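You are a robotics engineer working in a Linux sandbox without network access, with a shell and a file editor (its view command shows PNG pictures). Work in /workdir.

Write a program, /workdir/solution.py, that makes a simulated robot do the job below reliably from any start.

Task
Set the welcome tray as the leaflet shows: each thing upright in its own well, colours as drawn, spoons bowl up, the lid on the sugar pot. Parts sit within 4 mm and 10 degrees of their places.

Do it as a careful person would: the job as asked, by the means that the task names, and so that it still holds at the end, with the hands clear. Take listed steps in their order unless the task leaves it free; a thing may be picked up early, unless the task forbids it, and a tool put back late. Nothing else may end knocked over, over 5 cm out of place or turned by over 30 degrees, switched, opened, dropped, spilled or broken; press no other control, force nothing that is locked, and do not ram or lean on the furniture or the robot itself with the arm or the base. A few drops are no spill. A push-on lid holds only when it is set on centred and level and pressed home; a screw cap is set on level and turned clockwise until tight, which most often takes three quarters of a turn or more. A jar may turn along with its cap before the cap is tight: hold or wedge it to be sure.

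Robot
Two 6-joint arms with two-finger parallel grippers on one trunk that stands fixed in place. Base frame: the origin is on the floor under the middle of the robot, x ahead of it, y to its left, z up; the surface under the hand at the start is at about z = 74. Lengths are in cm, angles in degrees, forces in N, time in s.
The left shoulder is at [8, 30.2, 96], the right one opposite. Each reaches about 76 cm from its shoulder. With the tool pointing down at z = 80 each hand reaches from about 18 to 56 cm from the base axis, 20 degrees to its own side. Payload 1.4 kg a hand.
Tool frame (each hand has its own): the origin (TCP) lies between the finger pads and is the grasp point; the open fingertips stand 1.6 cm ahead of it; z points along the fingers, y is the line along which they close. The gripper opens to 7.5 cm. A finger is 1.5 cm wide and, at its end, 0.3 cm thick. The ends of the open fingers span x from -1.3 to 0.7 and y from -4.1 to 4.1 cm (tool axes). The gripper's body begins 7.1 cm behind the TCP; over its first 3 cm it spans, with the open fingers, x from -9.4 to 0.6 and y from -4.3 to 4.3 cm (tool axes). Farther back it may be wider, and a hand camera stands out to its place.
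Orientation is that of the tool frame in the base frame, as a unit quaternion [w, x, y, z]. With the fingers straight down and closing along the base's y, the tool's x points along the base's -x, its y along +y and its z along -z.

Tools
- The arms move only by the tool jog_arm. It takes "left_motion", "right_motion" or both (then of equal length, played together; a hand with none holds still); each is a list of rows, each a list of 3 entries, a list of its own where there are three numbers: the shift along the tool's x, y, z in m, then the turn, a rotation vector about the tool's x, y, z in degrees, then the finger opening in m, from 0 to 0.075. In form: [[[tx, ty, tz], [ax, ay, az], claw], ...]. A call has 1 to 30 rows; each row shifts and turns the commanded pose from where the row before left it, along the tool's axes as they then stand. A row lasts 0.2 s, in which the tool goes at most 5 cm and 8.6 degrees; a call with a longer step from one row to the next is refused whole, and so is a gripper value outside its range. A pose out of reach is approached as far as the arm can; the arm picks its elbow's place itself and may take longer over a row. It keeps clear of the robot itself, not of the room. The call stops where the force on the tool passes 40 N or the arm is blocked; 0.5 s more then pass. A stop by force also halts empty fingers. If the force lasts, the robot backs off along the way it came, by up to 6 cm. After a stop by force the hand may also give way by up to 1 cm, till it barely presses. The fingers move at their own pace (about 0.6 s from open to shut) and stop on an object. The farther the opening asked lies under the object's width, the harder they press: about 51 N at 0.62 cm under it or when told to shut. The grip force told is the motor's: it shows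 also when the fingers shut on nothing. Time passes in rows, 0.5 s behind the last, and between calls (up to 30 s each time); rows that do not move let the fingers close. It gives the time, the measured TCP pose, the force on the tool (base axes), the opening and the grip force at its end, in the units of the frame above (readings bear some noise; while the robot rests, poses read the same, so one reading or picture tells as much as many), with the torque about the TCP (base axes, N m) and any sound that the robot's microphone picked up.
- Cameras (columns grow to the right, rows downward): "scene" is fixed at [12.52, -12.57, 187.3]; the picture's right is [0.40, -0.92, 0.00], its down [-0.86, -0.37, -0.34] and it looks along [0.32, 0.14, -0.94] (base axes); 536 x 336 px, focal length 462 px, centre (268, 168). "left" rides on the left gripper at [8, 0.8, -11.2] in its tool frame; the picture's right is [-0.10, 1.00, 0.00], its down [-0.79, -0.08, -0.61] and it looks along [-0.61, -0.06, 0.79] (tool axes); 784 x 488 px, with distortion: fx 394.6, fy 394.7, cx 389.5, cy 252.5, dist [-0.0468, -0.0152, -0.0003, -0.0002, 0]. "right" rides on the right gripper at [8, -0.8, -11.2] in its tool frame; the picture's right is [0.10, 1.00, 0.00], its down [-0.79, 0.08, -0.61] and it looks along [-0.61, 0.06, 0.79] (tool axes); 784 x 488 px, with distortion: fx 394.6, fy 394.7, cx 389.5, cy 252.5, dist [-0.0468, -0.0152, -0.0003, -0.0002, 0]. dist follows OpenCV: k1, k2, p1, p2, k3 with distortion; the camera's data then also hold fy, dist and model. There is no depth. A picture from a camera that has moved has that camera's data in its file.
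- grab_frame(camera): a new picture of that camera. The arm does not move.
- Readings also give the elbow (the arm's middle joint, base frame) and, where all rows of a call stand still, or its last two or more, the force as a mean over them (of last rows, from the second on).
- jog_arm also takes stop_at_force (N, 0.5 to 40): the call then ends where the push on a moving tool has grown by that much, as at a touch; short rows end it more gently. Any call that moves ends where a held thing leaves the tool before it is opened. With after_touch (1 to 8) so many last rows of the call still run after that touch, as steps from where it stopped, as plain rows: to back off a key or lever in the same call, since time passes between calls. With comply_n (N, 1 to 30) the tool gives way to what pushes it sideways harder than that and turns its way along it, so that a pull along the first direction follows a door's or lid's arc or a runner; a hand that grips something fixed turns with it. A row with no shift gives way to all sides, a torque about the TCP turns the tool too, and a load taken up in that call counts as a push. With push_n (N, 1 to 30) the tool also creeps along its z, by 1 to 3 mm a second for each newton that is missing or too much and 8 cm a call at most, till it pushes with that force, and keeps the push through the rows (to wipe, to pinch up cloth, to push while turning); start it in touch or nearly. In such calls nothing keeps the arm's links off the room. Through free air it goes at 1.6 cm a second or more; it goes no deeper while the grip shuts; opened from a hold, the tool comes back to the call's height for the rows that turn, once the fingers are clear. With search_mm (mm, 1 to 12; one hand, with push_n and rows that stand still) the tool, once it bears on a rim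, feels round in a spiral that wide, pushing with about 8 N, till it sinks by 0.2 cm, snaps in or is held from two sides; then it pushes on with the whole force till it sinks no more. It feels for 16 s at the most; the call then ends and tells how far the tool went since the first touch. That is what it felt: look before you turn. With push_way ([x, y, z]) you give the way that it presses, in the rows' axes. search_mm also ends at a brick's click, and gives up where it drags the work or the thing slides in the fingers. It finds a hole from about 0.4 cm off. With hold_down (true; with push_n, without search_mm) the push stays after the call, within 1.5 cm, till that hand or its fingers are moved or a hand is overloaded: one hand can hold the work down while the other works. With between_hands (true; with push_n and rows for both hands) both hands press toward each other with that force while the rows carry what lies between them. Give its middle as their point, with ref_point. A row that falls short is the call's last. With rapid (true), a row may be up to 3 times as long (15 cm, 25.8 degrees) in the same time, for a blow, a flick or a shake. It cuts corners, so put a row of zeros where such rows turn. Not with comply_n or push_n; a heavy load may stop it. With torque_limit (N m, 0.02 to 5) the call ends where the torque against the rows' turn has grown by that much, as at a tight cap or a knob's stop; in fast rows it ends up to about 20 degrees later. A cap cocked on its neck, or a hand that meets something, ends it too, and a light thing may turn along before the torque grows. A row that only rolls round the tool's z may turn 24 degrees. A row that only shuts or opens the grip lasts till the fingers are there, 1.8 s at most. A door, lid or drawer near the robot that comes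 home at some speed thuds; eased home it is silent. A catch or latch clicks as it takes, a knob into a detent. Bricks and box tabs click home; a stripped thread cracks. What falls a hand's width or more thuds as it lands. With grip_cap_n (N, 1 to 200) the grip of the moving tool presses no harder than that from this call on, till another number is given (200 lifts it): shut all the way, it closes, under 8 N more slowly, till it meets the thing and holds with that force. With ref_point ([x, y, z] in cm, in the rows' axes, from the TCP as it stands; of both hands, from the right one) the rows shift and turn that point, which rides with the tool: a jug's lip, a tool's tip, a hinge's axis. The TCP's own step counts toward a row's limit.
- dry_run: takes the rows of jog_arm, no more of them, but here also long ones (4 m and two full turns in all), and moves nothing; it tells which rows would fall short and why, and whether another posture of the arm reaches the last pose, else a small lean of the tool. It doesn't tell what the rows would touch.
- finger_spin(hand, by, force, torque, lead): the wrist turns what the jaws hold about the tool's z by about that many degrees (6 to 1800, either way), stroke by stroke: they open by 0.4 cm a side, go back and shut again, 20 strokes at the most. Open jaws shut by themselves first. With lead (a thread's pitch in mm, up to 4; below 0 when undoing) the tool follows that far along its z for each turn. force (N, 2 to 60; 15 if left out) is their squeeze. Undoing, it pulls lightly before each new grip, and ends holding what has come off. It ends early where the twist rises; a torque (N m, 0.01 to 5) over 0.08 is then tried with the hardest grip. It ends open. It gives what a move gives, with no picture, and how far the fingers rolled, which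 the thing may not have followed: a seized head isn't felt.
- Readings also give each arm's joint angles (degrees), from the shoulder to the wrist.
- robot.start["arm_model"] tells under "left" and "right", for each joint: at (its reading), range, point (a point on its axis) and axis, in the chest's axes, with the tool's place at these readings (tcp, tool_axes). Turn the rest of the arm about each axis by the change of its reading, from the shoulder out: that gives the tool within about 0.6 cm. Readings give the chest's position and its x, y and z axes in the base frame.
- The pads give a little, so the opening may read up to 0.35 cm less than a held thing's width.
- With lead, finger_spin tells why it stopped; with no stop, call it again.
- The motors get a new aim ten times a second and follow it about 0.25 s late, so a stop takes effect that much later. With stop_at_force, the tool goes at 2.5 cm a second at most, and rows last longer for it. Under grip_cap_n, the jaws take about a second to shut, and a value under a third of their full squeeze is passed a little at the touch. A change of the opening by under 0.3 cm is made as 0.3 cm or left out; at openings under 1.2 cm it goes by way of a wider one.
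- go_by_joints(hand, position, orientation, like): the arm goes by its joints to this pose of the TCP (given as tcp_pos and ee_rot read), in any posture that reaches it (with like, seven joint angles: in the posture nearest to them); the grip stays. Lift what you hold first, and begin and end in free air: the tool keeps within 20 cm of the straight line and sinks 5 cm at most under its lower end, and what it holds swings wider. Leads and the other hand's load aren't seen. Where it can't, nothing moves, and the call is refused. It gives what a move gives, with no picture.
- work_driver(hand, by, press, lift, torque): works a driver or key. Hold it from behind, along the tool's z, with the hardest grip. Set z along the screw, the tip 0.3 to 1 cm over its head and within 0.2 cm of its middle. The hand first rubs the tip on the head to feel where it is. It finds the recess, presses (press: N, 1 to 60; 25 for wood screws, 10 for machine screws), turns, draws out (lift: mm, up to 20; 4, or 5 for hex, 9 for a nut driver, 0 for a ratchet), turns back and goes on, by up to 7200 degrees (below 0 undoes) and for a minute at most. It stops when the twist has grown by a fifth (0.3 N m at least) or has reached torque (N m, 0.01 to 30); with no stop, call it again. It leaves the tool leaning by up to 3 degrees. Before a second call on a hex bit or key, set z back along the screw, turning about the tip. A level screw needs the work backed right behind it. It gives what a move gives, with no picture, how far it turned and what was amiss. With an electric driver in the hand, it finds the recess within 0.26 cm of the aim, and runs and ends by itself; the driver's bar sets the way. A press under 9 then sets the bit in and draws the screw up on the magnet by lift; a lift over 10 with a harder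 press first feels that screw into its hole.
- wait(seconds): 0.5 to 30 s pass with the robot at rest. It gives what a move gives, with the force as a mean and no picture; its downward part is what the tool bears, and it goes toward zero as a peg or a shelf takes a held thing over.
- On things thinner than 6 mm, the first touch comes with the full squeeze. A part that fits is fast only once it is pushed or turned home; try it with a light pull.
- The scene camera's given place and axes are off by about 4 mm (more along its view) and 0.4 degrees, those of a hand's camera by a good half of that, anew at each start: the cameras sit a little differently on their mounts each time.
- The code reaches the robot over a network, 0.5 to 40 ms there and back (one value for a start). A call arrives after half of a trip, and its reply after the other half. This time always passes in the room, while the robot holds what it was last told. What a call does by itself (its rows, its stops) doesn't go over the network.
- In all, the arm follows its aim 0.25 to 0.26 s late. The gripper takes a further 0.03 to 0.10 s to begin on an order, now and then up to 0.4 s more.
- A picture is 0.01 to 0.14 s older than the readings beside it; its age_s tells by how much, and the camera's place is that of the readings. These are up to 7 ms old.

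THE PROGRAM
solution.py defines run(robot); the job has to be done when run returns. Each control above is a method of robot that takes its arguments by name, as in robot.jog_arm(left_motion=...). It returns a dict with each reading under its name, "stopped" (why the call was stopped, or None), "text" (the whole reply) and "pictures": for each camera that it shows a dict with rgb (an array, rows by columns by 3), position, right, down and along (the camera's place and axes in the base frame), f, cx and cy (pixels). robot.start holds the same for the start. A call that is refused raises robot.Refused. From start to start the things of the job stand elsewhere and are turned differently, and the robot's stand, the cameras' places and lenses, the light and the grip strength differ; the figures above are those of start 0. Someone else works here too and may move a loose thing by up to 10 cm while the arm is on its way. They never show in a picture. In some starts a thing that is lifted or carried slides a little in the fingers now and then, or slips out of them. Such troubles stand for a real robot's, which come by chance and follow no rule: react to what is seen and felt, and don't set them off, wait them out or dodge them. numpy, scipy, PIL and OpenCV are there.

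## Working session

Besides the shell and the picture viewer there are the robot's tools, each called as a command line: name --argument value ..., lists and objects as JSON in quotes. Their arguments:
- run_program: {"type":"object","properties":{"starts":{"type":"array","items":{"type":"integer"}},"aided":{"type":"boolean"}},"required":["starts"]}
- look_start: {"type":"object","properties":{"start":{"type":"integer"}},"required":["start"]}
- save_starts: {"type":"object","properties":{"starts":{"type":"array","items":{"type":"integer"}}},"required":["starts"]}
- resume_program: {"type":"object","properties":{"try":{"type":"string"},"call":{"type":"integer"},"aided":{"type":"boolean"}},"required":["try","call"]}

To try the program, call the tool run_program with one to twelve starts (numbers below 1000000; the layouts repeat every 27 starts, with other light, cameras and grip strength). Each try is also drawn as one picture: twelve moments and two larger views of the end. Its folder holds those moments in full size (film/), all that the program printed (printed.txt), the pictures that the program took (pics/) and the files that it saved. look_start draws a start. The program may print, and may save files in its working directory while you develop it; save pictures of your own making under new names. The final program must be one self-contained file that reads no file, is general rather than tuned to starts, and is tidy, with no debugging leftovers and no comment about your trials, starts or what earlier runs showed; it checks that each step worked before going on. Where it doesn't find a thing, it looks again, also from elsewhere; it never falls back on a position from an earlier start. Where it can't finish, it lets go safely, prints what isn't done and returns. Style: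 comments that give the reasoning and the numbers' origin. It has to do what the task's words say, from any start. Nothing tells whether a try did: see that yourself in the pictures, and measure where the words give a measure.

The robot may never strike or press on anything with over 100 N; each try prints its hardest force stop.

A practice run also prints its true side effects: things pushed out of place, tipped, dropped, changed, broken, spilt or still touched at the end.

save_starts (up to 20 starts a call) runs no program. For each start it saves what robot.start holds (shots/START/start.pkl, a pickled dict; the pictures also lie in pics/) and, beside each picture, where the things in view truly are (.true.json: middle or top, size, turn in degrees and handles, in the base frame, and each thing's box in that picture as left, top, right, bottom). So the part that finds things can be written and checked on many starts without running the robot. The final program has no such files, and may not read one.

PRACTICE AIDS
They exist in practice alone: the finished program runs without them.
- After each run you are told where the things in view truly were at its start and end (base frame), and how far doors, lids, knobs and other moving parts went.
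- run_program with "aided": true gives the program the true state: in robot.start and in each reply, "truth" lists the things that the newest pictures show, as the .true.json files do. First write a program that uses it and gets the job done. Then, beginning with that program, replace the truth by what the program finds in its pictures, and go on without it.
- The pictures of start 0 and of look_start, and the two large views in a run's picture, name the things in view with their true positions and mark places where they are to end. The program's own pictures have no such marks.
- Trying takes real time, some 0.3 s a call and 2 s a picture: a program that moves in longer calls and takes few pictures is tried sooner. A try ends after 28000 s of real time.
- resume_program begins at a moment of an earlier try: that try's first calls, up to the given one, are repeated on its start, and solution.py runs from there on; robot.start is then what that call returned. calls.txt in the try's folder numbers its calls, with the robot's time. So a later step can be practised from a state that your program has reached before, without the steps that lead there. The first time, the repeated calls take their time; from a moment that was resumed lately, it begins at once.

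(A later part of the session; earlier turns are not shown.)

```bash
cd /workdir; cat src/60_job.py
```

```text
# ------------------------------------------------------------------------------------- the job

PRESS = 0.5             # how far the aim leads when setting down: about 2.5 N


class Job:
    def __init__(self, robot):
        self.robot, self.rng = robot, np.random.default_rng(0)
        self.base = shift(-48, 12)          # the middle of where the tray may stand, till it is found
        self.arms = [Arm(robot, name, self.base) for name in ("right", "left")]
        self.arms[0].other, self.arms[1].other = self.arms[::-1]
        self.things = []
        self.last_seen = None               # where a thing went missing, till it has been looked for

    # ---- what is known

    @property
    def missing(self):
        names = [sort_of(step) for step in STEPS]
        for thing in self.things:
            names.remove(thing.name)
        return names

    @property
    def undone(self):
        return [step for step in STEPS if not self.placed(step)]

    def placed(self, step):
        """The thing that fulfils a step.  A cup's well is round, so its handle needs a check of its own."""
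        return next((t for t in self.things if t.seat == step and (t.name != "cup" or angle_between(t.pose[:3, 0], -X) < 9)), None)

    def at_rest(self, *without):
        return [t for t in self.things if t not in without and all(t is not arm.load for arm in self.arms)]

    def blockers(self, *without):
        platform = (block(*PLATFORM[:2], (80, PLATFORM[2])), self.base, 0.5)
        return FIXED + [platform] + [b for thing in self.at_rest(*without) for b in thing.blockers()]

    def room(self, *without, blind=False):
        """What the hands must keep clear of.  `blind` allows for the tallest thing at any spot."""
        prisms = [prism(*PLATFORM[:2], PLATFORM[2] + 1.5, self.base), prism(*MAT, MAT_Z), prism(*TRAY, TRAY_Z),
                  prism(*RACK, RACK_Z), prism(*CLOTHS)]
        prisms += [p for thing in self.at_rest(*without) for p in thing.prisms()]
        return Obstacles(prisms + [prism(*TABLE, 87.0)] * blind)

    def lose(self, thing):
        self.things.remove(thing)
        self.last_seen = thing.centre

    # ---- travelling

    def go(self, arm, joints, room):
        path = route(arm, arm.joints, joints, room, arm.balls())
        if path is None or not arm.allows(path):
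            return False
        arm.follow(path)
        return True

    def park(self, arm):
        """Off to the arm's own side, out of the other's way and of the pictures."""
        if not arm.parked:
            for column in ([50, 27, 27, 80, 0, 0], [60, 32, 30, 70, 0, 0]):
                if self.go(arm, from_column(column) * (SIDE[arm.name], 1, 1, 1, 1, 1), self.room(blind=bool(self.missing))):
                    arm.parked = True
                    return
            raise Trouble(f"the {arm.name} arm finds no way to its side")

    # ---- looking

    def perches(self, arm, count):
        """Random postures high over everything, and the camera's poses in them."""
        column = self.rng.uniform([-85, 14, 14, 55, -40, -112], [35, 51, 36, 120, 40, 112], (4 * count, 6))
        joints = from_column(column * (SIDE[arm.name], 1, 1, 1, 1, 1))
        joints = joints[arm.slack(joints) > 3]
        joints = joints[self.room(blind=True).clearance(arm.pose_at(joints), hand_balls(FULLY_OPEN)[::3]) > 1.9][:count]
        return joints, arm.pose_at(joints) @ arm.mount

    def outlooks(self, arm, points):
        """Postures to look from, their cameras' places, and how well each shows each point."""
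        joints, cameras = self.perches(arm, 1200)
        rays = points - cameras[:, None, :3, 3]
        free = arm.lens.free_mask(arm.mount, FULLY_OPEN, margin=22)
        quality = lookup(free, arm.lens.project(rays @ cameras[:, :3, :3])).astype(float)
        # Far and flat views count for less, and those over the platform's edge for nothing.
        quality *= np.minimum(36 / np.linalg.norm(rays, axis=-1), 1) ** 2 * np.clip((62 - angle_between(rays, -Z)) / 22, 0, 1)
        crossing = apply(inv(self.base), points + rays / rays[..., 2:] * (PLATFORM[2] - points[:, 2:]))
        return joints, cameras[:, :3, 3], quality * (crossing[..., 0] > PLATFORM[0][1] + 1)

    def perch(self, arm, joints, merit):
        """Goes to the posture of most merit that can be reached; gives its number, or None."""
        arm.opening = FULLY_OPEN
        return next((k for k in np.argsort(-merit)[:40] if merit[k] > 0 and self.go(arm, joints[k], self.room(blind=True))), None)

    def look_from(self, arm, joints, merit):
        k = self.perch(arm, joints, merit)
        if k is None:
            raise Trouble(f"the {arm.name} arm finds no way to look")
        return k, arm.look(self.blockers())

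    def calibrate(self, arm):
        """Views of the whole tray from very different postures bring out the joints' errors."""
        joints, _, quality = self.outlooks(arm, grid(np.arange(-10.0, 11, 2.5), np.arange(-17.5, 18, 2.5), [TRAY_Z]))
        shows, views = quality.mean(1), []
        apart = np.full(len(joints), 150.0)
        while arm.calibration.sightings < 4:
            if len(views) == 12:
                raise Trouble(f"the {arm.name} camera does not make out the tray")
            k, view = self.look_from(arm, joints, shows ** 2 * apart)
            apart = np.minimum(apart, np.linalg.norm((joints - joints[k]) * (1, 1, 1, 1, 1.5, 0.5), axis=1))
            views.append(view)
        return views

    def cover(self, arm, points, need, most):
        """Looks till each point has been seen as often as `need` says, which it counts down."""
        joints, eyes, quality = self.outlooks(arm, points)
        views = []
        while len(views) < most:
            gain = np.minimum(quality, need).sum(1)
            if gain.max() < 0.012 * len(points):
                break
            self.park(arm.other)
            k, view = self.look_from(arm, joints, gain / (1 + abs(joints - arm.joints).max(1) / 400))
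            need -= np.minimum(quality[k], need)
            quality *= np.clip(np.linalg.norm(eyes - eyes[k], axis=1) / 12, 0, 1)[:, None]
            views.append(view)
        return views

    def watch(self, centre, radius, most):
        """Views of a round part of the table from several sides; the nearer arm takes the first ones."""
        points = grid(*[np.arange(low, high, 2.5) for low, high in TABLE], [TRAY_Z])
        distance = np.linalg.norm(points[:, :2] - centre[:2], axis=1)
        points = points[distance < distance.min() + radius]
        need, views = np.full(len(points), 2.5), []
        for arm in sorted(self.arms, key=lambda a: np.linalg.norm(a.calibration.foot[:2, 3] - centre[:2])):
            if need.mean() > 0.6:
                views += self.cover(arm, points, need, most)
        return views

    def locate_tray(self):
        """Finds the tray in the scene camera's picture; if need be with the arms out of the way."""
        picture = self.robot.start["pictures"]["scene"]
        for _ in range(3):
            base = find_tray(picture)
            if base is not None:
                self.base = base
                for arm in self.arms:
                    arm.calibration = Calibration(base @ arm.foot_in_base)
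                return
            for arm in self.arms:
                self.park(arm)
            picture = self.robot.grab_frame(camera="scene")["pictures"]["scene"]
        raise Trouble("the tray is not in sight")

    def survey(self):
        """Calibrates both arms and finds all the things."""
        points = grid(*[np.arange(low, high, 3) for low, high in TABLE], [TRAY_Z])
        points = points[~inside(points, TRAY, -1) & (points[:, 0] < MAT[0][1] + 1)]
        views = []
        for arm in self.arms:
            self.park(arm.other)
            own = points[points[:, 1] * SIDE[arm.name] > -3]
            new = self.calibrate(arm) + self.cover(arm, own, np.full(len(own), 2.0), 9)
            arm.find_fingers(new)
            for view in new:
                arm.realign(view, self.blockers())
            views += new
        self.things = [Thing(sort_of(slot), SEATS[slot][0], slot) for slot in SLOTS]
        for thing in self.at_rest():
            self.confirm(thing, views)
        self.things += find_things(self.missing, views, self.things, self.rng)
        if self.missing:
            self.search()

    def search(self):
        """Looks for the missing things: round the spot where one went missing, then everywhere."""
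        areas = [(self.last_seen, 15, 4)] * (self.last_seen is not None) + [(np.zeros(2), 100, 9)]
        views = []
        for area in areas:
            views += self.watch(*area)
            for thing in self.at_rest():
                if not thing.seat:
                    self.confirm(thing, views)
            self.things += find_things(self.missing, views, self.things, self.rng)
            self.last_seen = None
            if not self.missing:
                return

    def confirm(self, thing, views):
        """Measures a thing anew.  True if it is there, False if it is gone, None if the views can't tell."""
        under = self.placed("pot") if thing.seat == "lid" else None
        others = [b for other in self.at_rest(thing, under) if np.linalg.norm(other.centre - thing.centre) < 25 for b in other.blockers()]
        views = best_views([view.without(others) for view in views], thing.centre, 0.7 * thing.kind.size, 4)
        if not views:
            return None
        seen = examine(thing.name, thing.pose, views, self.blockers(thing), 0.7, known=True)
        # Glossy things mirror their surroundings, so a good outline is enough; a fair one needs the colours too.
        if seen.share + max(seen.colour, seen.colour / 4) > 0.6 and seen.share > 0.3:
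            thing.pose, thing.seat = seen.pose, seen.seat
            return True
        if seen.share + seen.colour < (0.1 if thing.seat else 0.35) and seen.shown > 0.3 * thing.kind.size ** 2:
            self.lose(thing)
            return False
        return None

    def review(self, thing, views):
        """Whether a thing is seen where the hand is going; raises Trouble if it or a neighbour is gone."""
        near = [other for other in self.at_rest(thing) if not other.seat and np.linalg.norm(other.centre - thing.centre) < 12]
        found = {other: self.confirm(other, views) for other in [thing] + near}
        for other, there in found.items():
            if there is False:
                raise Trouble(f"the {other.name} is not where it was")
        return found[thing]

    def call_witness(self, arm):
        """Brings the other arm's camera to where it sees the held thing from a second side, if it can.

        The hand's own camera rides with the thing, so it tells little about its distance and its swivel.
        """
        other = arm.other
        points = apply(arm.tool @ arm.hold, arm.load.kind.points[:30])
        centre = points.mean(0)
        joints, cameras = self.perches(other, 6000)
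        free = other.lens.free_mask(other.mount, FULLY_OPEN, margin=15)

        def framed(spots):
            return lookup(free, other.lens.project((spots - cameras[:, None, :3, 3]) @ cameras[:, :3, :3])).mean(1)

        # The thing has to be in the picture now and once it is down, and so should be some landmarks.
        rays = centre - cameras[:, :3, 3]
        parallax = np.linalg.norm(np.cross(unit(rays), unit(centre - (arm.tool @ arm.mount)[:3, 3])), axis=1)
        area = np.maximum(-unit(rays) @ (arm.tool @ arm.hold)[:3, :3] @ arm.load.kind.areas.T, 0).sum(1)
        merit = (framed(np.r_[points, points - 3.5 * Z]) ** 8 * np.clip(framed(LANDMARKS[::20, :3]), 0.05, 0.3) * area
                 * (parallax / np.maximum(np.linalg.norm(rays, axis=1), 25)) ** 2)
        merit[np.argsort(-merit)[500:]] = 0
        # The working arm needs room to rise, too.
        busy = np.vstack([arm.bulk(q) for q in (arm.joints, arm.raised(arm.joints, 8))])
        blockers = arm.fingers() + [b for b in self.blockers() if b[2] > 0.2 or np.linalg.norm(b[1][:2, 3] - centre[:2]) < 14]
        for k in np.nonzero(merit)[0]:
            eye, own = cameras[k, :3, 3], other.bulk(joints[k])
            gap = (np.linalg.norm(own[:, None, :3] - busy[:, :3], axis=-1) - own[:, 3:] - busy[:, 3]).min()
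            hidden = (np.linalg.norm(np.cross(busy[:, None, :3] - eye, unit(points - eye)), axis=-1) < busy[:, 3:]).any(0)
            for solid, pose, grow in blockers if gap > 3 else ():
                hidden |= solid.hides(pose, eye, points, grow)
            merit[k] *= (gap > 3) * max(0.8 - hidden.mean(), 0) ** 2
        self.perch(other, joints, merit)

    def look_on(self):
        """Views by the arms that are at work."""
        return [arm.look(self.blockers()) for arm in self.arms if not arm.parked]

    def view_load(self, arm):
        """Views in which the fingers are not masked out, and all that may hide the thing between them."""
        views = [view.without([]) for view in self.look_on()]
        for view in views:
            view.free = view.with_fingers
        return views, self.blockers() + arm.fingers() + arm.other.fingers()

    def check_load(self, arm):
        """Looks, and measures how the thing lies between the fingers; gives whether it has slid."""
        views, blockers = self.view_load(arm)
        thing, tool, before = arm.load, arm.tool, arm.hold
        axes = np.kron(np.eye(2), tool[:3, :3])

        def fit(hold, slide, swivel):
            """The pads fix the thing across them; it may slide between them and swivel about their axis."""
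            carry = lever(apply(tool @ hold, thing.kind.middle) - apply(tool, PAD)) @ axes
            doubt = carry @ spread((slide, 0.05, slide), (1, swivel, 1)) @ carry.T
            pose, _, share = fit_outline(thing.kind, tool @ hold, doubt, views, blockers, 0.5)
            return share, inv(tool) @ pose

        # The card's edges are easily mistaken for the border that is printed 0.4 cm inside them.
        starts = before @ shift(*grid([0], (0, -0.4, 0.4), (0, -0.4, 0.4, -0.8)).T)[:12 if thing.name == "card" else 1]
        thing.share, hold = max((fit(start, 0.2, 3) if len(views) > 1 else fit(start, 0.04, 0.5) for start in starts), key=lambda result: result[0])
        if thing.share < 0.8:
            x, z, swivel = grid(np.arange(-1.5, 1.6, 0.5), np.arange(-1.5, 1.6, 0.5), np.arange(-42, 43, 7)).T
            holds = shift(PAD[0] + x, 0, PAD[2] + z) @ turn(Y, swivel) @ shift(*-PAD) @ before
            likeliest = holds[np.argsort(-support(thing.kind, tool @ holds, views, 200)[0])[:4]]
            share, slid = max((fit(start, 0.4, 6) for start in [before, *likeliest]), key=lambda result: result[0])
            if share > max(thing.share + 0.3 / len(views), 0.5):
                thing.share, hold = share, slid
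        if thing.share > 0.3:
            arm.hold = hold
        thing.pose = tool @ arm.hold
        change = between(shift(*-PAD) @ before, shift(*-PAD) @ arm.hold)
< truncated lines 287-337 >
... openings[gaps >= np.minimum((openings - least) / 2 + 0.4, gaps[0])].max()

    def approach(self, arm, thing, pose, grip):
        """Brings the open hand over a thing, measuring it on the way; gives the tool's pose for the grip."""
        tool, before = pose @ grip["tool"], thing.pose
        arm.opening = self.widest(tool, thing, grip["span"] + TAKE)
        clear = headroom(tool, thing, 0.9)
        # The first look is from above the tallest thing, in case one has been moved here.
        views = []
        for height in (max(MAT_Z + 9 - tool[2, 3], clear) + 3, clear):
            if not self.go(arm, arm.raised(arm.solve(tool), height), self.room()):
                raise Trouble(f"no way to the {thing.name}")
            views.append(arm.look(self.blockers()))
            # The card is seen edge-on from here; its slot tells more than the picture.
            if thing.name == "card" and thing.seat:
                continue
            seen = self.review(thing, views)
            tool = thing.pose @ inv(before) @ pose @ grip["tool"]
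            gap = self.room(thing).clearance(tool[None], hand_balls(grip["span"] + TAKE))[0]
            if arm.slack(arm.solve(tool)) < 0 or gap < 0.02 or np.linalg.norm(between(before, thing.pose)[3:]) > 15:
                raise Trouble(f"the {thing.name} needs another grip")
            if not (seen or thing.seat or thing.doubted or height > clear):
                thing.doubted = True
                self.confirm(thing, self.watch(thing.centre, 6, 3))
                raise Trouble(f"the {thing.name} had to be looked at from elsewhere")
        return tool

    def pick(self, arm, thing, tool, grip):
        """Grips a thing and lifts it off."""
        up, clear = way_up(tool), headroom(tool, thing, 0.6)
        arm.opening = self.widest(tool, thing, grip["span"] + TAKE)
        for height in (clear, min(clear - 0.3, 0.8), 0):
            arm.glide(shift(*height * up) @ tool)
        for allowed in (0.12, 0.25, 0.4):
            if np.linalg.norm(between(tool, arm.tool)[:3]) > allowed:
                arm.glide(tool)
        if np.linalg.norm(between(tool, arm.tool)[:3]) > 0.6:
            self.lose(thing)
            raise Trouble(f"the fingers met something at the {thing.name}")
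        gripping = arm.tool
        arm.shut(SQUEEZE * (2 if thing.name == "spoon" else 1))
        # The pads give by up to 0.35 cm; a card that stands askew between them keeps them apart.
        if not max(grip["width"] - 0.6, 0.04) < arm.width < grip["width"] + (0.9 if thing.name == "card" else 0.35):
            self.lose(thing)
            raise Trouble(f"the fingers shut at {arm.width:.1f} cm on the {thing.name}")
        # The fingers have centred the thing and squared it with their pads.
        planned = inv(grip["tool"])
        arm.hold = nudge(planned, between(planned, inv(gripping) @ tool @ planned) * (1, 0, 1, 0, 1, 0))
        arm.load, arm.gripped, thing.seat, thing.doubted = thing, grip["width"], None, False
        if thing.name == "card":
            self.draw_out(arm, gripping)
        else:
            arm.glide(shift(z=3) @ arm.tool, touching=True)

    @staticmethod
    def draw_out(arm, tool):
        """Lifts the card out of its slot, from where the tool stood before the fingers shut.

        Slanting fingers wring the card, and they and the pull draw its top toward the robot, as the
        wrist is soft.  That jams it in the slot; so the wrist leans outward till the card comes.
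        Once free, it snaps into line with the pads, and a capped grip follows at once by only a
        millimetre for each 10 N.
        """
        if arm.width > 0.24:
            arm.shut(min(10 + 100 * (arm.width - 0.12), 50))
        lead, pull = 0.0, 0.8
        while (risen := arm.tool[2, 3] - tool[2, 3]) < 2.4:
            if pull > 5:
                raise Trouble("the card is stuck in its slot")
            arm.glide(swung(shift(z=risen + pull) @ tool, lead), touching=True)
            if arm.tool[2, 3] - tool[2, 3] < risen + 0.25:
                # Some 14 degrees behind its aim, the wrist counts as blocked.
                lead, pull = min(lead + 2.5, 10), pull + (0.4 if lead == 10 else 0.05)
        arm.shut(2 * SQUEEZE)

    def set_down(self, arm, target, depth):
        """Lowers the held thing to a pose that lies `depth` below a rim.

        True if it got there, False if it doesn't go in, None if it has slid in the fingers.
        """
        def off():
            return (arm.tool @ arm.hold)[:3, 3] - target[:3, 3]

        def bring(height, touching=False):
            arm.glide(shift(z=height) @ target @ inv(arm.hold), 0.6, touching)

        def sink():
            """Goes down till the thing stalls, most gently at the rim and the floor; true if at the floor."""
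            for _ in range(8):
                height = off()[2]
                bring(height - PRESS * (1 if min(height, abs(height - depth)) < 0.5 else 2), touching=True)
                if off()[2] > height - 0.15:
                    break
            return off()[2] < (depth / 2 if depth else 0.9)

        for attempt in range(5):
            if self.check_load(arm):
                return None
            for height in (1, 0.5, 0.25) if depth else (1,):
                bring(depth + height)
            bring(depth - PRESS, touching=True)
            down = sink()
            if depth and not down:
                arm.stir(0.35 + 0.05 * attempt)
                down = sink()
            if down and not depth:
                return True
            if down:
                self.check_load(arm)
                if np.linalg.norm(off()) < 0.45 and angle_between((arm.tool @ arm.hold)[:3, 2], Z) < 8:
                    return True
            arm.glide(shift(z=depth + 1.8 - off()[2]) @ arm.tool, touching=True)
        return False

    def slot_in(self, arm, seat, tilt):
        """Brings the card into a slot, where the tool has that tilt in the end; answers as set_down does.

        The card leans with the tool, and one corner of its foot is the lowest.  That corner is
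        pushed across the slot like a chisel, so that it digs in, and then along to the slot's end.
        The fingers open to a fork and push the card's top upright; it sinks by its own weight.
        """
        (home, depth), card, side = SEATS[seat], arm.load, SIDE[arm.name]
        corner = np.array([-0.1, 4.5 * side, 0])
        end = apply(home, corner * Y) + depth * Z
        # Leaning by three quarters of the tilt, the card needs no more reach than upright.
        attitude = turn(X, -6 * side) @ turn(Y, -0.75 * tilt) @ shift(*-corner)

        def bring(across, along, height, swing=0.0, touching=True):
            arm.glide(swung(shift(*end + (across, along * side, height)) @ attitude @ inv(arm.hold), swing), 0.3, touching)

        def off():
            return (apply(arm.tool @ arm.hold, corner) - end) * (1, side, 1)

        def press(across, along):
            """Presses the corner down till it stalls; gives its height."""
            for _ in range(4):
                height = off()[2]
                bring(across, along, min(height, 0) - 0.6)
                if off()[2] > height - 0.2:
                    break
            return off()[2]

        def catch():
            """Lands the corner behind the slot and drags it across; true once it is in and at the slot's end."""
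            for height in (0.8, 0.4):
                bring(0.35, -0.4, height, touching=False)
            top, start = press(0.35, -0.4), off()[0]
            # The wrist is so soft that the corner slides only when the hand has gone well ahead.
            for ahead in np.arange(-0.4, 2.3, 0.2):
                bring(start - ahead, -0.4, top - 0.2, swing=-3)
                if press(min(off()[0], start), -0.4) < top - 0.17 or off()[0] < -0.5:
                    break
            across, _, height = off()
            bring(across - 0.2, 2, height - 0.2)
            if off()[1] > 1 or press(across, 0.2) > top - 0.17:
                return False
            self.check_load(arm)
            return abs(off()[0] + 0.1) < 0.27 and off()[1] > -0.2

        for attempt in range(8):
            bring(0.35, -0.4, 1.5, touching=False)
            if self.check_load(arm):
                return None
            if not catch():
                arm.glide(shift(z=1.5 - off()[2]) @ arm.tool, touching=True)
                continue
            arm.relax()
            # The fingers go a little deeper over the card, however far it has slid out of them.
            arm.hold = arm.hold @ shift(z=apply(inv(arm.hold), FINGER[0, 0] * Z)[2] - CARD_PINCH + 1.1)
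            arm.open(1.2)
            arm.glide(shift(z=1) @ askew(seat, 0.875 * tilt, 0.375 * tilt) @ inv(arm.hold), 0.5)
            # If it doesn't sink, 3.4 cm of the card stand askew between the fingers.
            arm.open(max(0.6 + 3.4 * np.tan(np.radians(tilt)), 1.5))
            for lean, height in ((0, 0.4), (-4, 0.1), (0, 0)):
                arm.glide(shift(z=height) @ askew(seat, tilt, lean) @ inv(arm.hold), 0.5)
            card.pose, card.seat = home, seat
            views, blockers = self.view_load(arm)
            seen = examine("card", home, views, blockers, 0.9)
            if seen.seat and seen.share > 0.6:
                arm.hold = inv(arm.tool) @ seen.pose
                return True
            gripping = arm.tool
            arm.shut(SQUEEZE)
            arm.gripped, card.seat = 0.2, None
            self.draw_out(arm, gripping)
        return False

    def release(self, arm, least):
        """Opens the fingers and takes them up off the thing."""
        thing = arm.load
        thing.pose = arm.tool @ arm.hold
        arm.relax()
        arm.open(self.widest(arm.tool, thing, least))
        arm.load = None
        tool = arm.tool
        clear = headroom(tool, thing, 1.5)
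        arm.glide(shift(*min(clear, 3) * way_up(tool)) @ tool)
        arm.rise(max(clear - 3, 0) + 2)

    def deliver(self, arm, plan, opening):
        """Sets the held thing down at the best place that takes it."""
        thing, failed = arm.load, set()
        for _ in range(10):
            try:
                self.park(arm.other)
                targets = [t for t in plan.targets(arm, opening, self.room()) if t[2] not in failed]
                for target, joints, place in targets[:30]:
                    seat = plan.seats.get(place)
                    depth = SEATS[seat][1] if seat else 0
                    if self.go(arm, arm.raised(joints, depth + 2), self.room()):
                        break
                else:
                    failed.update(t[2] for t in targets[:30])
                    continue
                self.call_witness(arm)
                if thing.name == "card" and seat:
                    arrived = self.slot_in(arm, seat, angle_between(target[:3, 2], Z))
                else:
                    arrived = self.set_down(arm, target, depth)
            except Trouble as trouble:
                if not arm.gripped:
                    raise
                print(trouble)
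                arm.rise(3)
                arrived = False
            if arrived:
                thing.seat = seat
                self.release(arm, opening)
                self.confirm(thing, self.look_on())
                return
            if arrived is False:
                print(f"the {thing.name} does not go down there")
                failed.add(place)
        raise Trouble(f"no way to set the {thing.name} down")

    def recover(self):
        """Brings the hands up and empty; what they still hold is first lowered till it rests on something."""
        for arm in self.arms:
            if arm.parked:
                continue
            try:
                for _ in range(30 if arm.load and arm.gripped else 0):
                    height = arm.tool[2, 3]
                    arm.glide(shift(z=-1) @ arm.tool, touching=True)
                    if arm.tool[2, 3] > height - 0.3:
                        break
            except Trouble as trouble:
                print(trouble)
            if arm.load:
                arm.load.pose = arm.tool @ arm.hold
                self.lose(arm.load)
                arm.load = None
            if arm.opening == 0:
                arm.open(arm.width + 1.2)
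            arm.rise(max(90 - arm.tool[2, 3], 0.5))

    def advance(self, step, tried):
        """Makes one move toward a step; False if there is none to be made."""
        for plan in self.plans(step, tried):
            rows = self.first_move(plan)
            if rows:
                arm, grip = self.arms[rows[0]["arm"]], plan.grips[rows[0]["grip"]]
                try:
                    tool = self.approach(arm, plan.thing, plan.poses[rows[0]["pose"]], grip)
                finally:
                    tried.append(rows[0])
                tried.append(rows[1])
                self.pick(arm, plan.thing, tool, grip)
                self.deliver(arm, plan, grip["span"] + RELEASE)
                return True
        return False

    def fulfil(self, step):
        """Works on a step till it is done, for twelve moves at most."""
        tried, searches = [], 0
        for _ in range(12):
            try:
                if self.last_seen is not None:
                    self.search()
                if self.placed(step):
                    return
                if not self.advance(step, tried):
                    print(f"{step}: nothing found that can be moved there")
                    if searches == 2:
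                        return
                    searches += 1
                    # What seems out of reach may be mismeasured or mistaken.
                    for thing in [t for t in self.things if t.name == sort_of(step) and not t.seat]:
                        self.lose(thing)
                    self.search()
            except Trouble as trouble:
                print(f"{step}: {trouble}")
                self.recover()

    def work(self):
        self.locate_tray()
        self.survey()
        for _ in range(3):
            for step in STEPS:
                if step != "lid" or self.placed("pot"):
                    self.fulfil(step)
            views = self.watch(np.zeros(2), 17, 4)
            for thing in self.at_rest():
                self.confirm(thing, views)
            if not self.undone:
                return


def headroom(tool, thing, gap):
    """How far the tool has to rise for its fingertips to clear a thing's top by a gap."""
    return apply(thing.pose, thing.kind.hull.corners)[:, 2].max() + gap - apply(tool, FINGER[0, 0] * Z)[2]


def run(robot):
    job = Job(robot)
    for part in (job.work, job.recover, *(functools.partial(job.park, arm) for arm in job.arms)):
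        try:
            part()
        except (Trouble, robot.Refused) as trouble:
            print(trouble)
    print("Not done: " + ", ".join(job.undone) if job.undone else "The tray is set.")
```

```bash
cd /workdir; sed -n 284,340p src/60_job.py; cat src/40_things.py
```

```text
            arm.hold = hold
        thing.pose = tool @ arm.hold
        change = between(shift(*-PAD) @ before, shift(*-PAD) @ arm.hold)
        return np.linalg.norm(change[:3]) > 0.7 or np.linalg.norm(change[3:]) > 6

    # ---- handling

    def plans(self, step, tried):
        """Plans for a step, the cheapest first; after them plans that clear a neighbour out of the way."""
        goal = SEATS[step][0].copy()
        if step == "lid":
            goal[:2, 3] = (goal[:2, 3] + self.placed("pot").pose[:2, 3]) / 2
        things = [t for t in self.things if t.name == sort_of(step) and not (t.seat in STEPS and t.seat != step)]
        in_the_well = [t for t in self.at_rest(self.placed("pot")) if np.linalg.norm(t.centre[:2] - goal[:2, 3]) < 3 and t.seat in (None, step)]
        if any(t in things for t in in_the_well):
            things = [t for t in things if t in in_the_well]
        elif in_the_well:
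            yield self.clearing(in_the_well[0], in_the_well[0], tried)
        yield from sorted((Plan(t, [goal], step, self.arms, self.room(t), tried) for t in things), key=lambda plan: plan.cost)
        for thing in things:
            near = sorted((t for t in self.at_rest(thing) if t.kind.stands and np.linalg.norm(t.centre - thing.centre) < 14),
                          key=lambda t: np.linalg.norm(t.centre - thing.centre) + 6 * bool(t.seat))[:5]
            for group in [[other] for other in near] + [near]:
                if np.isfinite(Plan(thing, [goal], step, self.arms, self.room(thing, *group), tried).cost):
                    yield from (self.clearing(other, thing, tried) for other in group)

    def clearing(self, other, thing, tried):
        """A plan that stands another thing well away from one that it hinders."""
        spots = [pose for pose in resting_places(other, self.room()) if pose[2, 2] > 0.9 and np.linalg.norm(pose[:3, 3] - thing.centre) > 13]
        return Plan(other, spots[:40], None, self.arms, self.room(other), tried)

    def first_move(self, plan):
        """The rows of the plan's best first move whose ends the arm is really allowed to reach, if any."""
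        for _ in range(25):
            if not np.isfinite(plan.cost):
                break
            take, leave = plan.first_move()
            arm = self.arms[take["arm"]]
            self.park(arm.other)
            for row in (take, leave):
                over = arm.raised(row["joints"], 6)
                path = route(arm, arm.joints, over, plan.room, hand_balls(plan.grips["span"][take["grip"]] + TAKE))
                if path is None or not arm.allows(np.vstack([path, np.linspace(over, row["joints"], 4)])):
                    plan.forbid(row)
                    break
            else:
                return take, leave
        return None

    def widest(self, tool, thing, least):
        """An opening for the fingers round a thing: up to 1 cm more than the least, where there is room."""
        openings = np.minimum(least + np.array([0, 0.35, 0.7, 1.0]), FULLY_OPEN)
        gaps = self.room(thing).clearance(np.array([tool] * 4), hand_balls(openings))
        return openings[gaps >= np.minimum((openings - least) / 2 + 0.4, gaps[0])].max()

    def approach(self, arm, thing, pose, grip):
        """Brings the open hand over a thing, measuring it on the way; gives the tool's pose for the grip."""


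# ------------------------------------------------------------------------ finding and measuring

FIXED = [(solid, np.eye(4), -0.1) for solid in FURNITURE]


def lowered(kind, poses):
    """The poses moved up or down until the thing just touches the ground."""
    points = apply(poses, kind.bumpers)
    return shift(z=(ground_height(points) - points[..., 2]).max(-1)) @ poses


def support(kind, poses, views, count):
    """The evidence for each pose, summed over its silhouettes, and their area; both in square cm."""
    points = apply(poses, kind.points[:count]).astype(np.float32)
    areas = kind.areas[:count] * (SKIN / count)
    exposed = points[..., 2] > ground_height(points, TOPS) - 0.1
    total = area = 0
    for view in views:
        sight = view.eye - apply(poses[0], kind.middle)
        own = unit(sight) @ poses[:, :3, :3]
        weight = np.maximum(own @ areas.T, 0) * kind.bare[(own @ SIGHTS.T).argmax(1), :count] * exposed
        weight *= min(30 / np.linalg.norm(sight), 1)
        codes = lookup(view.codes, view.project(points))
        total = total + (EVIDENCE[kind.colours[:count], codes] * weight).sum(1)
        area = area + ((codes != BLANK) * weight).sum(1)
    return total, area


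def best_views(views, centre, size, most):
    """The views that show most of a ball, from near by and from different sides."""
    ball = centre + size * grid(*[(-0.6, 0, 0.6)] * 3)
    sights = np.array([view.eye - centre for view in views])
    merit = np.array([np.mean(lookup(view.codes, view.project(ball)) != BLANK) for view in views])
    merit = merit * (merit > 0.3) / np.maximum(np.linalg.norm(sights, axis=1), 20) ** 2
    chosen = []
    while len(chosen) < most and merit.max() > 0:
        k = merit.argmax()
        chosen.append(views[k])
        merit *= np.clip(angle_between(sights, sights[k]) / 30 + 0.2, 0, 1)
        merit[k] = 0
    return chosen


def search_pose(kind, spot, views, rng):
    """The pose near a spot that the colours support best: a random search for each way of lying."""
    def placed(xy, spin):
        return lowered(kind, shift(xy[:, 0], xy[:, 1]) @ spin @ shift(*-kind.middle))

    results = []
    for rest in kind.rests[not kind.stands:]:
        turns = kind.symmetry > 0 or abs(rest[2, 2]) < 0.9
        count = 500 if turns else 80
        xy = spot[:2] + rng.normal(0, 0.4 * kind.size, (count, 2))
        spin = turn(Z, rng.uniform(0, 360, count)) @ rest
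        order = np.argsort(-support(kind, placed(xy, spin), views, 80)[0])[:12]
        xy, spin = xy[order], spin[order]
        for scale in (1, 0.6, 0.35, 0.2):
            parent = np.arange(120) % len(xy)
            moves = scale * (np.arange(120) >= len(xy))
            xy = xy[parent] + rng.normal(0, 0.6, (120, 2)) * moves[:, None]
            flips = 180 * (rng.random(120) < 0.25 * (moves > 0))
            spin = turn(Z, turns * (rng.normal(0, 25, 120) * moves + flips)) @ spin[parent]
            poses = placed(xy, spin)
            scores = support(kind, poses, views, int(110 / scale))[0]
            order = np.argsort(-scores)[:int(2 + 6 * scale)]
            xy, spin = xy[order], spin[order]
        results.append(poses[order[0]])
        # Astride an edge of the mat, the tray or a well a thing leans, by up to some 25 degrees.
        around = np.c_[xy[0] + 0.8 * kind.size * grid((-1, 1), (-1, 1)), np.zeros(4)]
        if inside(xy[0], TRAY) or np.ptp(ground_height(around)) > 0:
            for scale in (1, 0.7, 0.45, 0.3, 0.2):
                parent = np.arange(200) % len(xy)
                moves = scale * (np.arange(200) >= len(xy))[:, None]
                xy = xy[parent] + rng.normal(0, 0.5, (200, 2)) * moves
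                wobble = np.tile(np.eye(4), (200, 1, 1))
                wobble[:, :3, :3] = Rotation.from_rotvec(rng.normal(0, 14, (200, 3)) * moves, degrees=True).as_matrix()
                spin = wobble @ spin[parent]
                poses = placed(xy, spin)
                order = np.argsort(-support(kind, poses, views, int(110 / scale))[0])[:5]
                xy, spin = xy[order], spin[order]
            results.append(poses[order[0]])
    return np.array(results)


def outline(kind, pose, view, blockers):
    """Visible points on the silhouettes of a thing's solids: place, direction along, outward, colour."""
    parts = []
    for solid in kind.outlined:
        corners = apply(pose, solid.corners)
        local = (corners - view.eye) @ view.pose[:3, :3]
        flat = (local[:, :2] / np.maximum(local[:, 2:], 0.1)).astype(np.float32)
        ring = corners[cv2.convexHull(flat * 400, returnPoints=False)[:, 0]]
        sides = np.roll(ring, -1, 0) - ring
        lengths = np.linalg.norm(np.cross(sides, unit(ring - view.eye)), axis=1) + 1e-9
        ends = np.cumsum(lengths)
        pitch = local[:, 2].mean() / 110          # some 3.5 pixels
        marks = np.arange(pitch / 2, ends[-1], pitch)
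        k = np.searchsorted(ends, marks)
        points = ring[k] + sides[k] * (1 - (ends[k] - marks) / lengths[k])[:, None]
        outward = unit(np.cross(sides[k], points - view.eye))
        outward *= np.sign(((points - corners.mean(0)) * outward).sum(1))[:, None]
        seen = view.sees(points, [(s, pose, 0.02) for s in kind.solids if s is not solid] + blockers)
        parts.append([a[seen] for a in (points, unit(sides[k]), outward, np.full(len(k), COLOURS.index(solid.colour)))])
    return [np.concatenate(column) for column in zip(*parts)]


def outline_edges(kind, pose, view, blockers, span):
    """Seeks a thing's outline in a view: the misses in pixels, their derivative and their weights."""
    points, along, outward, colours = outline(kind, pose, view, blockers)
    if len(points) < 8:
        return np.zeros(0), np.zeros((0, 6)), np.zeros(0)

    def strength(change, spots, across):
        """An edge counts for more where the thing's colour lies inside it and not outside."""
        inner, outer = (view.evidence(colours[:, None], spots + k * across[:, None]) for k in (-2, 2.5))
        return np.linalg.norm(change, axis=-1) * np.clip(0.5 + 0.3 * inner - 0.25 * outer, 0.15, 1)

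    found, across, weight = view.edges(points, along, outward, span, strength)
    return *view.linearise(points, apply(pose, kind.middle), found, across), weight


def fit_outline(kind, guess, doubt, views, blockers, reach=0.5):
    """Fits a pose to the edges within `reach` cm of its outline in the views.

    `doubt` is the covariance of the guess, about the thing's middle.  Gives the pose, its
    covariance and the share of the visible outline that lies on an edge.
    """
    centred = start = guess @ shift(*kind.middle)
    firm = inv(doubt)
    blockers = [b for b in blockers if b[2] < 0 or np.linalg.norm(b[1][:2, 3] - guess[:2, 3]) < 22]
    scale = [view.lens.focal[0] / np.linalg.norm(view.eye - start[:3, 3]) for view in views]
    for width in narrowing(np.clip(reach * max(scale), 3, 22)) + [2.5]:
        information, pull, hits = firm.copy(), firm @ between(centred, start), []
        for view, pixels_per_cm in zip(views, scale):
            span = max(width * pixels_per_cm / max(scale), 2.5)
            miss, slope, weight = outline_edges(kind, centred @ shift(*-kind.middle), view, blockers, span)
            w = robust(miss, weight, span)
            # Blur and rounded edges may shift a whole outline in or out, by half a pixel or so.
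            swell = slope.T @ w / (w.sum() + 1 / 0.5 ** 2)
            information += slope.T * w @ slope - np.outer(swell, slope.T @ w)
            pull -= slope.T * w @ miss - swell * (w @ miss)
            hits.append((abs(miss) < 1.3) * np.minimum(weight * 5, 1))
        centred = nudge(centred, np.linalg.solve(information, pull))
    # A near view has many more points than a far one, but should not outvote it.
    votes = [min(len(h), 50) for h in hits]
    share = sum(vote * h.mean() for vote, h in zip(votes, hits) if vote) / max(sum(votes), 30)
    return centred @ shift(*-kind.middle), inv(information), share


def levelled(kind, pose):
    """The pose set flat on the ground in the nearest way of lying, and by what angle it was turned."""
    options = []
    for rest in kind.rests:
        up = rest[2, :3]                  # the thing's own direction that points up when it lies so
        here = pose[2, :3]
        for k in range(kind.symmetry or 1):
            spin = 360 * k / kind.symmetry if kind.symmetry else np.degrees(np.arctan2(here[1], here[0]) - np.arctan2(up[1], up[0]))
            options.append(pose[:3, :3] @ turn(Z, spin)[:3, :3] @ up)
    up = max(options, key=lambda u: u[2])
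    angle = angle_between(up, Z)
    centred = nudge(pose @ shift(*kind.middle), np.r_[0, 0, 0, unit(np.cross(up, Z)) * angle])
    return lowered(kind, centred @ shift(*-kind.middle)), angle


RESTING = spread((1, 1, 0.03), (0.2, 0.2, 15))


def astride(kind, pose):
    """Whether the thing stands so near a step in the ground that it may lean."""
    points = apply(pose, kind.bumpers)
    return np.ptp([ground_height(points + d) for d in grid((-0.4, 0.4), (-0.4, 0.4), [0])]) > 0


def measure(kind, guess, views, blockers, reach=0.5):
    """The pose of a thing at rest, and the share of its outline that fits."""
    pose, _, share = fit_outline(kind, guess, spread(0.6, 10), views, blockers, reach)
    flat, angle = levelled(kind, pose)
    leans = astride(kind, pose)
    if angle < (8 if leans else 25):
        flat, _, flat_share = fit_outline(kind, flat, RESTING, views, blockers, 0.3)
        if angle < 3 or flat_share > share - (0.04 if leans else 0.15):
            return flat, flat_share
    return pose, share


def best_heading(kind, pose, views, known):
    """A cup's pose turned to where its handle shows beside it; the glossy wall itself tells little.

    Before or behind the cup the handle gives no evidence, so a `known` heading has a start of 1 square cm.
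    """
    angles = np.arange(-180, 180, 4)
    poses = pose @ turn(Z, angles)
    scores = support(HANDLE, poses, [view.without([(kind.solids[0], pose, 0.15)]) for view in views], 400)[0]
    return poses[(sum(np.roll(scores, k) for k in (-1, 0, 0, 1)) / 4 + known * np.exp(-(angles / 20) ** 2)).argmax()]


def seats_near(name, point, reach):
    return [seat for seat, (pose, _) in SEATS.items() if sort_of(seat) == name and np.linalg.norm(pose[:2, 3] - point[:2]) < reach]


def examine(name, guess, views, blockers, reach=0.5, known=False):
    """The thing as the views show it near a guess, with how well its outline and its colours fit."""
    kind = KINDS[name]
    thing = Thing(name, guess)
    if name == "cup":
        thing.pose = best_heading(kind, measure(kind, guess, views, blockers, reach)[0], views, known)
    thing.pose, thing.share = measure(kind, thing.pose, views, blockers, reach)
    for seat in seats_near(name, guess[:3, 3], 1.8) if guess[2, 2] > 0.9 else ():
        heading = np.degrees(np.arctan2(*(inv(SEATS[seat][0]) @ thing.pose)[1::-1, 0]))
        if kind.symmetry and name != "cup":
            heading = 180 * round(heading / 180) * kind.stands
        # The play of a well is 1 mm; a flat thing leans in its slot, by 3.3 degrees or so.
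        carry = lever(kind.middle)
        doubt = carry @ spread(0.12, (1.2, 1.2, 3) if kind.stands else 3) @ carry.T
        starts = SEATS[seat][0] @ turn(Y, np.array([0] if kind.stands else [0, 3.3, -3.3])) @ turn(Z, heading)
        pose, _, share = max((fit_outline(kind, start, doubt, views, blockers, 0.4) for start in starts), key=lambda fit: fit[2])
        # A thing that is caught on the rim is higher by half the well's depth, or leans by over 10 degrees.
        off = thing.centre - apply(pose, kind.middle)
        alike = np.linalg.norm(off[:2]) < 0.5 and off[2] < 0.35 and angle_between(thing.pose[:3, 2], Z) < 8
        if share > thing.share - 0.12 or alike or not (kind.stands or thing.share > 0.75):
            thing.pose, thing.share, thing.seat = pose, share, seat
    (thing.evidence,), (thing.shown,) = support(kind, thing.pose[None], views, SKIN)
    return thing


def identify(name, spot, views, blockers, rng):
    """The likeliest pose of a named thing near a spot, as a Thing with its merit; None if it isn't there."""
    kind = KINDS[name]
    poses = search_pose(kind, spot, views, rng)
    total, area = support(kind, poses, views, SKIN)
    guesses = list(poses[(total > 0.8 * total.max()) & (total > 0.15 * (area + 5))])
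    best = None
    for guess in guesses + [SEATS[seat][0] for seat in seats_near(name, spot, 4)]:
        thing = examine(name, guess, views, blockers)
        # Things stand far more often than they lie, and lie far more often than they stand on their heads.
        thing.merit = thing.evidence / len(views) * (0.5 + thing.share) * np.interp(thing.pose[2, 2], (-1, 0, 0.8), (0.75, 0.92, 1))
        if inside(thing.centre, TABLE) and thing.colour > 0.1 and thing.share > 0.25 and (not best or thing.merit > best.merit):
            best = thing
    return best


class Thing:
    def __init__(self, name, pose, seat=None):
        self.name, self.kind, self.pose = name, KINDS[name], pose
        self.seat = seat                  # the well or slot in which it stands
        self.doubted = False              # whether it has had to be looked at from elsewhere
        self.share = 0.0                  # of its outline that lies on edges
        self.evidence = self.shown = 0.0  # for its colours, and the area that they were seen on

    @property
    def colour(self):
        return self.evidence / (self.shown + 4)

    @property
    def centre(self):
        return apply(self.pose, self.kind.middle)

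    def blockers(self, grow=0.1):
        return [(solid, self.pose, grow) for solid in self.kind.solids]

    def prisms(self):
        """For each solid the circle or the rectangle round its plan, whichever is smaller."""
        for solid in self.kind.solids:
            corners = apply(self.pose, solid.corners)
            plan, top = corners[:, :2].astype(np.float32), corners[:, 2].max()
            middle, radius = cv2.minEnclosingCircle(plan)
            centre, (a, b), heading = cv2.minAreaRect(plan)
            yield (*middle, 0, 0, 0, radius, top) if np.pi * radius ** 2 < a * b else (*centre, heading, a / 2, b / 2, 0, top)


def find_things(missing, views, known, rng):
    """Looks in the views for the named things, apart from the known ones; gives those it finds."""
    missing, found = list(missing), []
    xs, ys = (np.arange(low, high, 0.6) for low, high in TABLE)
    voxels = grid(xs, ys, (0.7, 1.9, 3.1, 4.3))
    voxels[:, 2] += ground_height(voxels, TOPS)
    pixels = [view.project(voxels).astype(np.float32) for view in views]
    for _ in range(3):
        others = [b for thing in known + found for b in thing.blockers(0.15)]
        rest = [view.without(others) for view in views]
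        codes = np.array([lookup(view.codes, p) for view, p in zip(rest, pixels)])
        sightings = (codes != BLANK).sum(0)
        spots = []
        for name in dict.fromkeys(missing):
            colours = np.unique(KINDS[name].colours[:8])
            # A point inside a thing shows one of its colours in every picture.
            heat = (EVIDENCE[colours].max(0)[codes].sum(0) / (sightings + 1)).reshape(len(xs), len(ys), -1)
            heat = cv2.GaussianBlur(np.maximum(heat, 0).sum(-1).astype(np.float32), None, 1.3)
            peaks = np.argwhere((heat == cv2.dilate(heat, np.ones((7, 7)))) & (heat > 0.12))
            peaks = sorted(peaks, key=lambda p: -heat[tuple(p)])[:missing.count(name) + 3]
            spots += [(name, np.array([xs[i], ys[j], MAT_Z + 2])) for i, j in peaks]
        offers = []
        for name, spot in spots:
            shown = best_views(rest, spot, 3, 6)
            offers.append(identify(name, spot, shown, others + FIXED, rng) if len(shown) >= 2 else None)
        # Of the offers for one place the one that explains most wins; of the places, the clearest.
        winners = []
        for thing in sorted(filter(None, offers), key=lambda t: -t.merit):
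            if not any(overlap(thing, other) for other in known + found + winners):
                winners.append(thing)
        before = len(found)
        for thing in sorted(winners, key=lambda t: -t.colour * t.share):
            if thing.name in missing:
                found.append(thing)
                missing.remove(thing.name)
        if not missing or len(found) == before:
            break
    for k, thing in enumerate(found):
        others = [b for other in known + found if other is not thing for b in other.blockers()]
        shown = best_views([view.without(others) for view in views], thing.centre, thing.kind.size, 6)
        if shown:
            found[k] = examine(thing.name, thing.pose, shown, others + FIXED)
    return found


def overlap(a, b):
    """Whether two things reach into each other by more than the pictures' errors explain."""
    if np.linalg.norm(a.centre - b.centre) > a.kind.size + b.kind.size:
        return False
    for first, second in ((a, b), (b, a)):
        points = apply(inv(second.pose) @ first.pose, np.vstack([first.kind.bumpers, first.kind.middle]))
        if (second.kind.hull.depth(points) > 0.5).any():
            return True
    return False
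```

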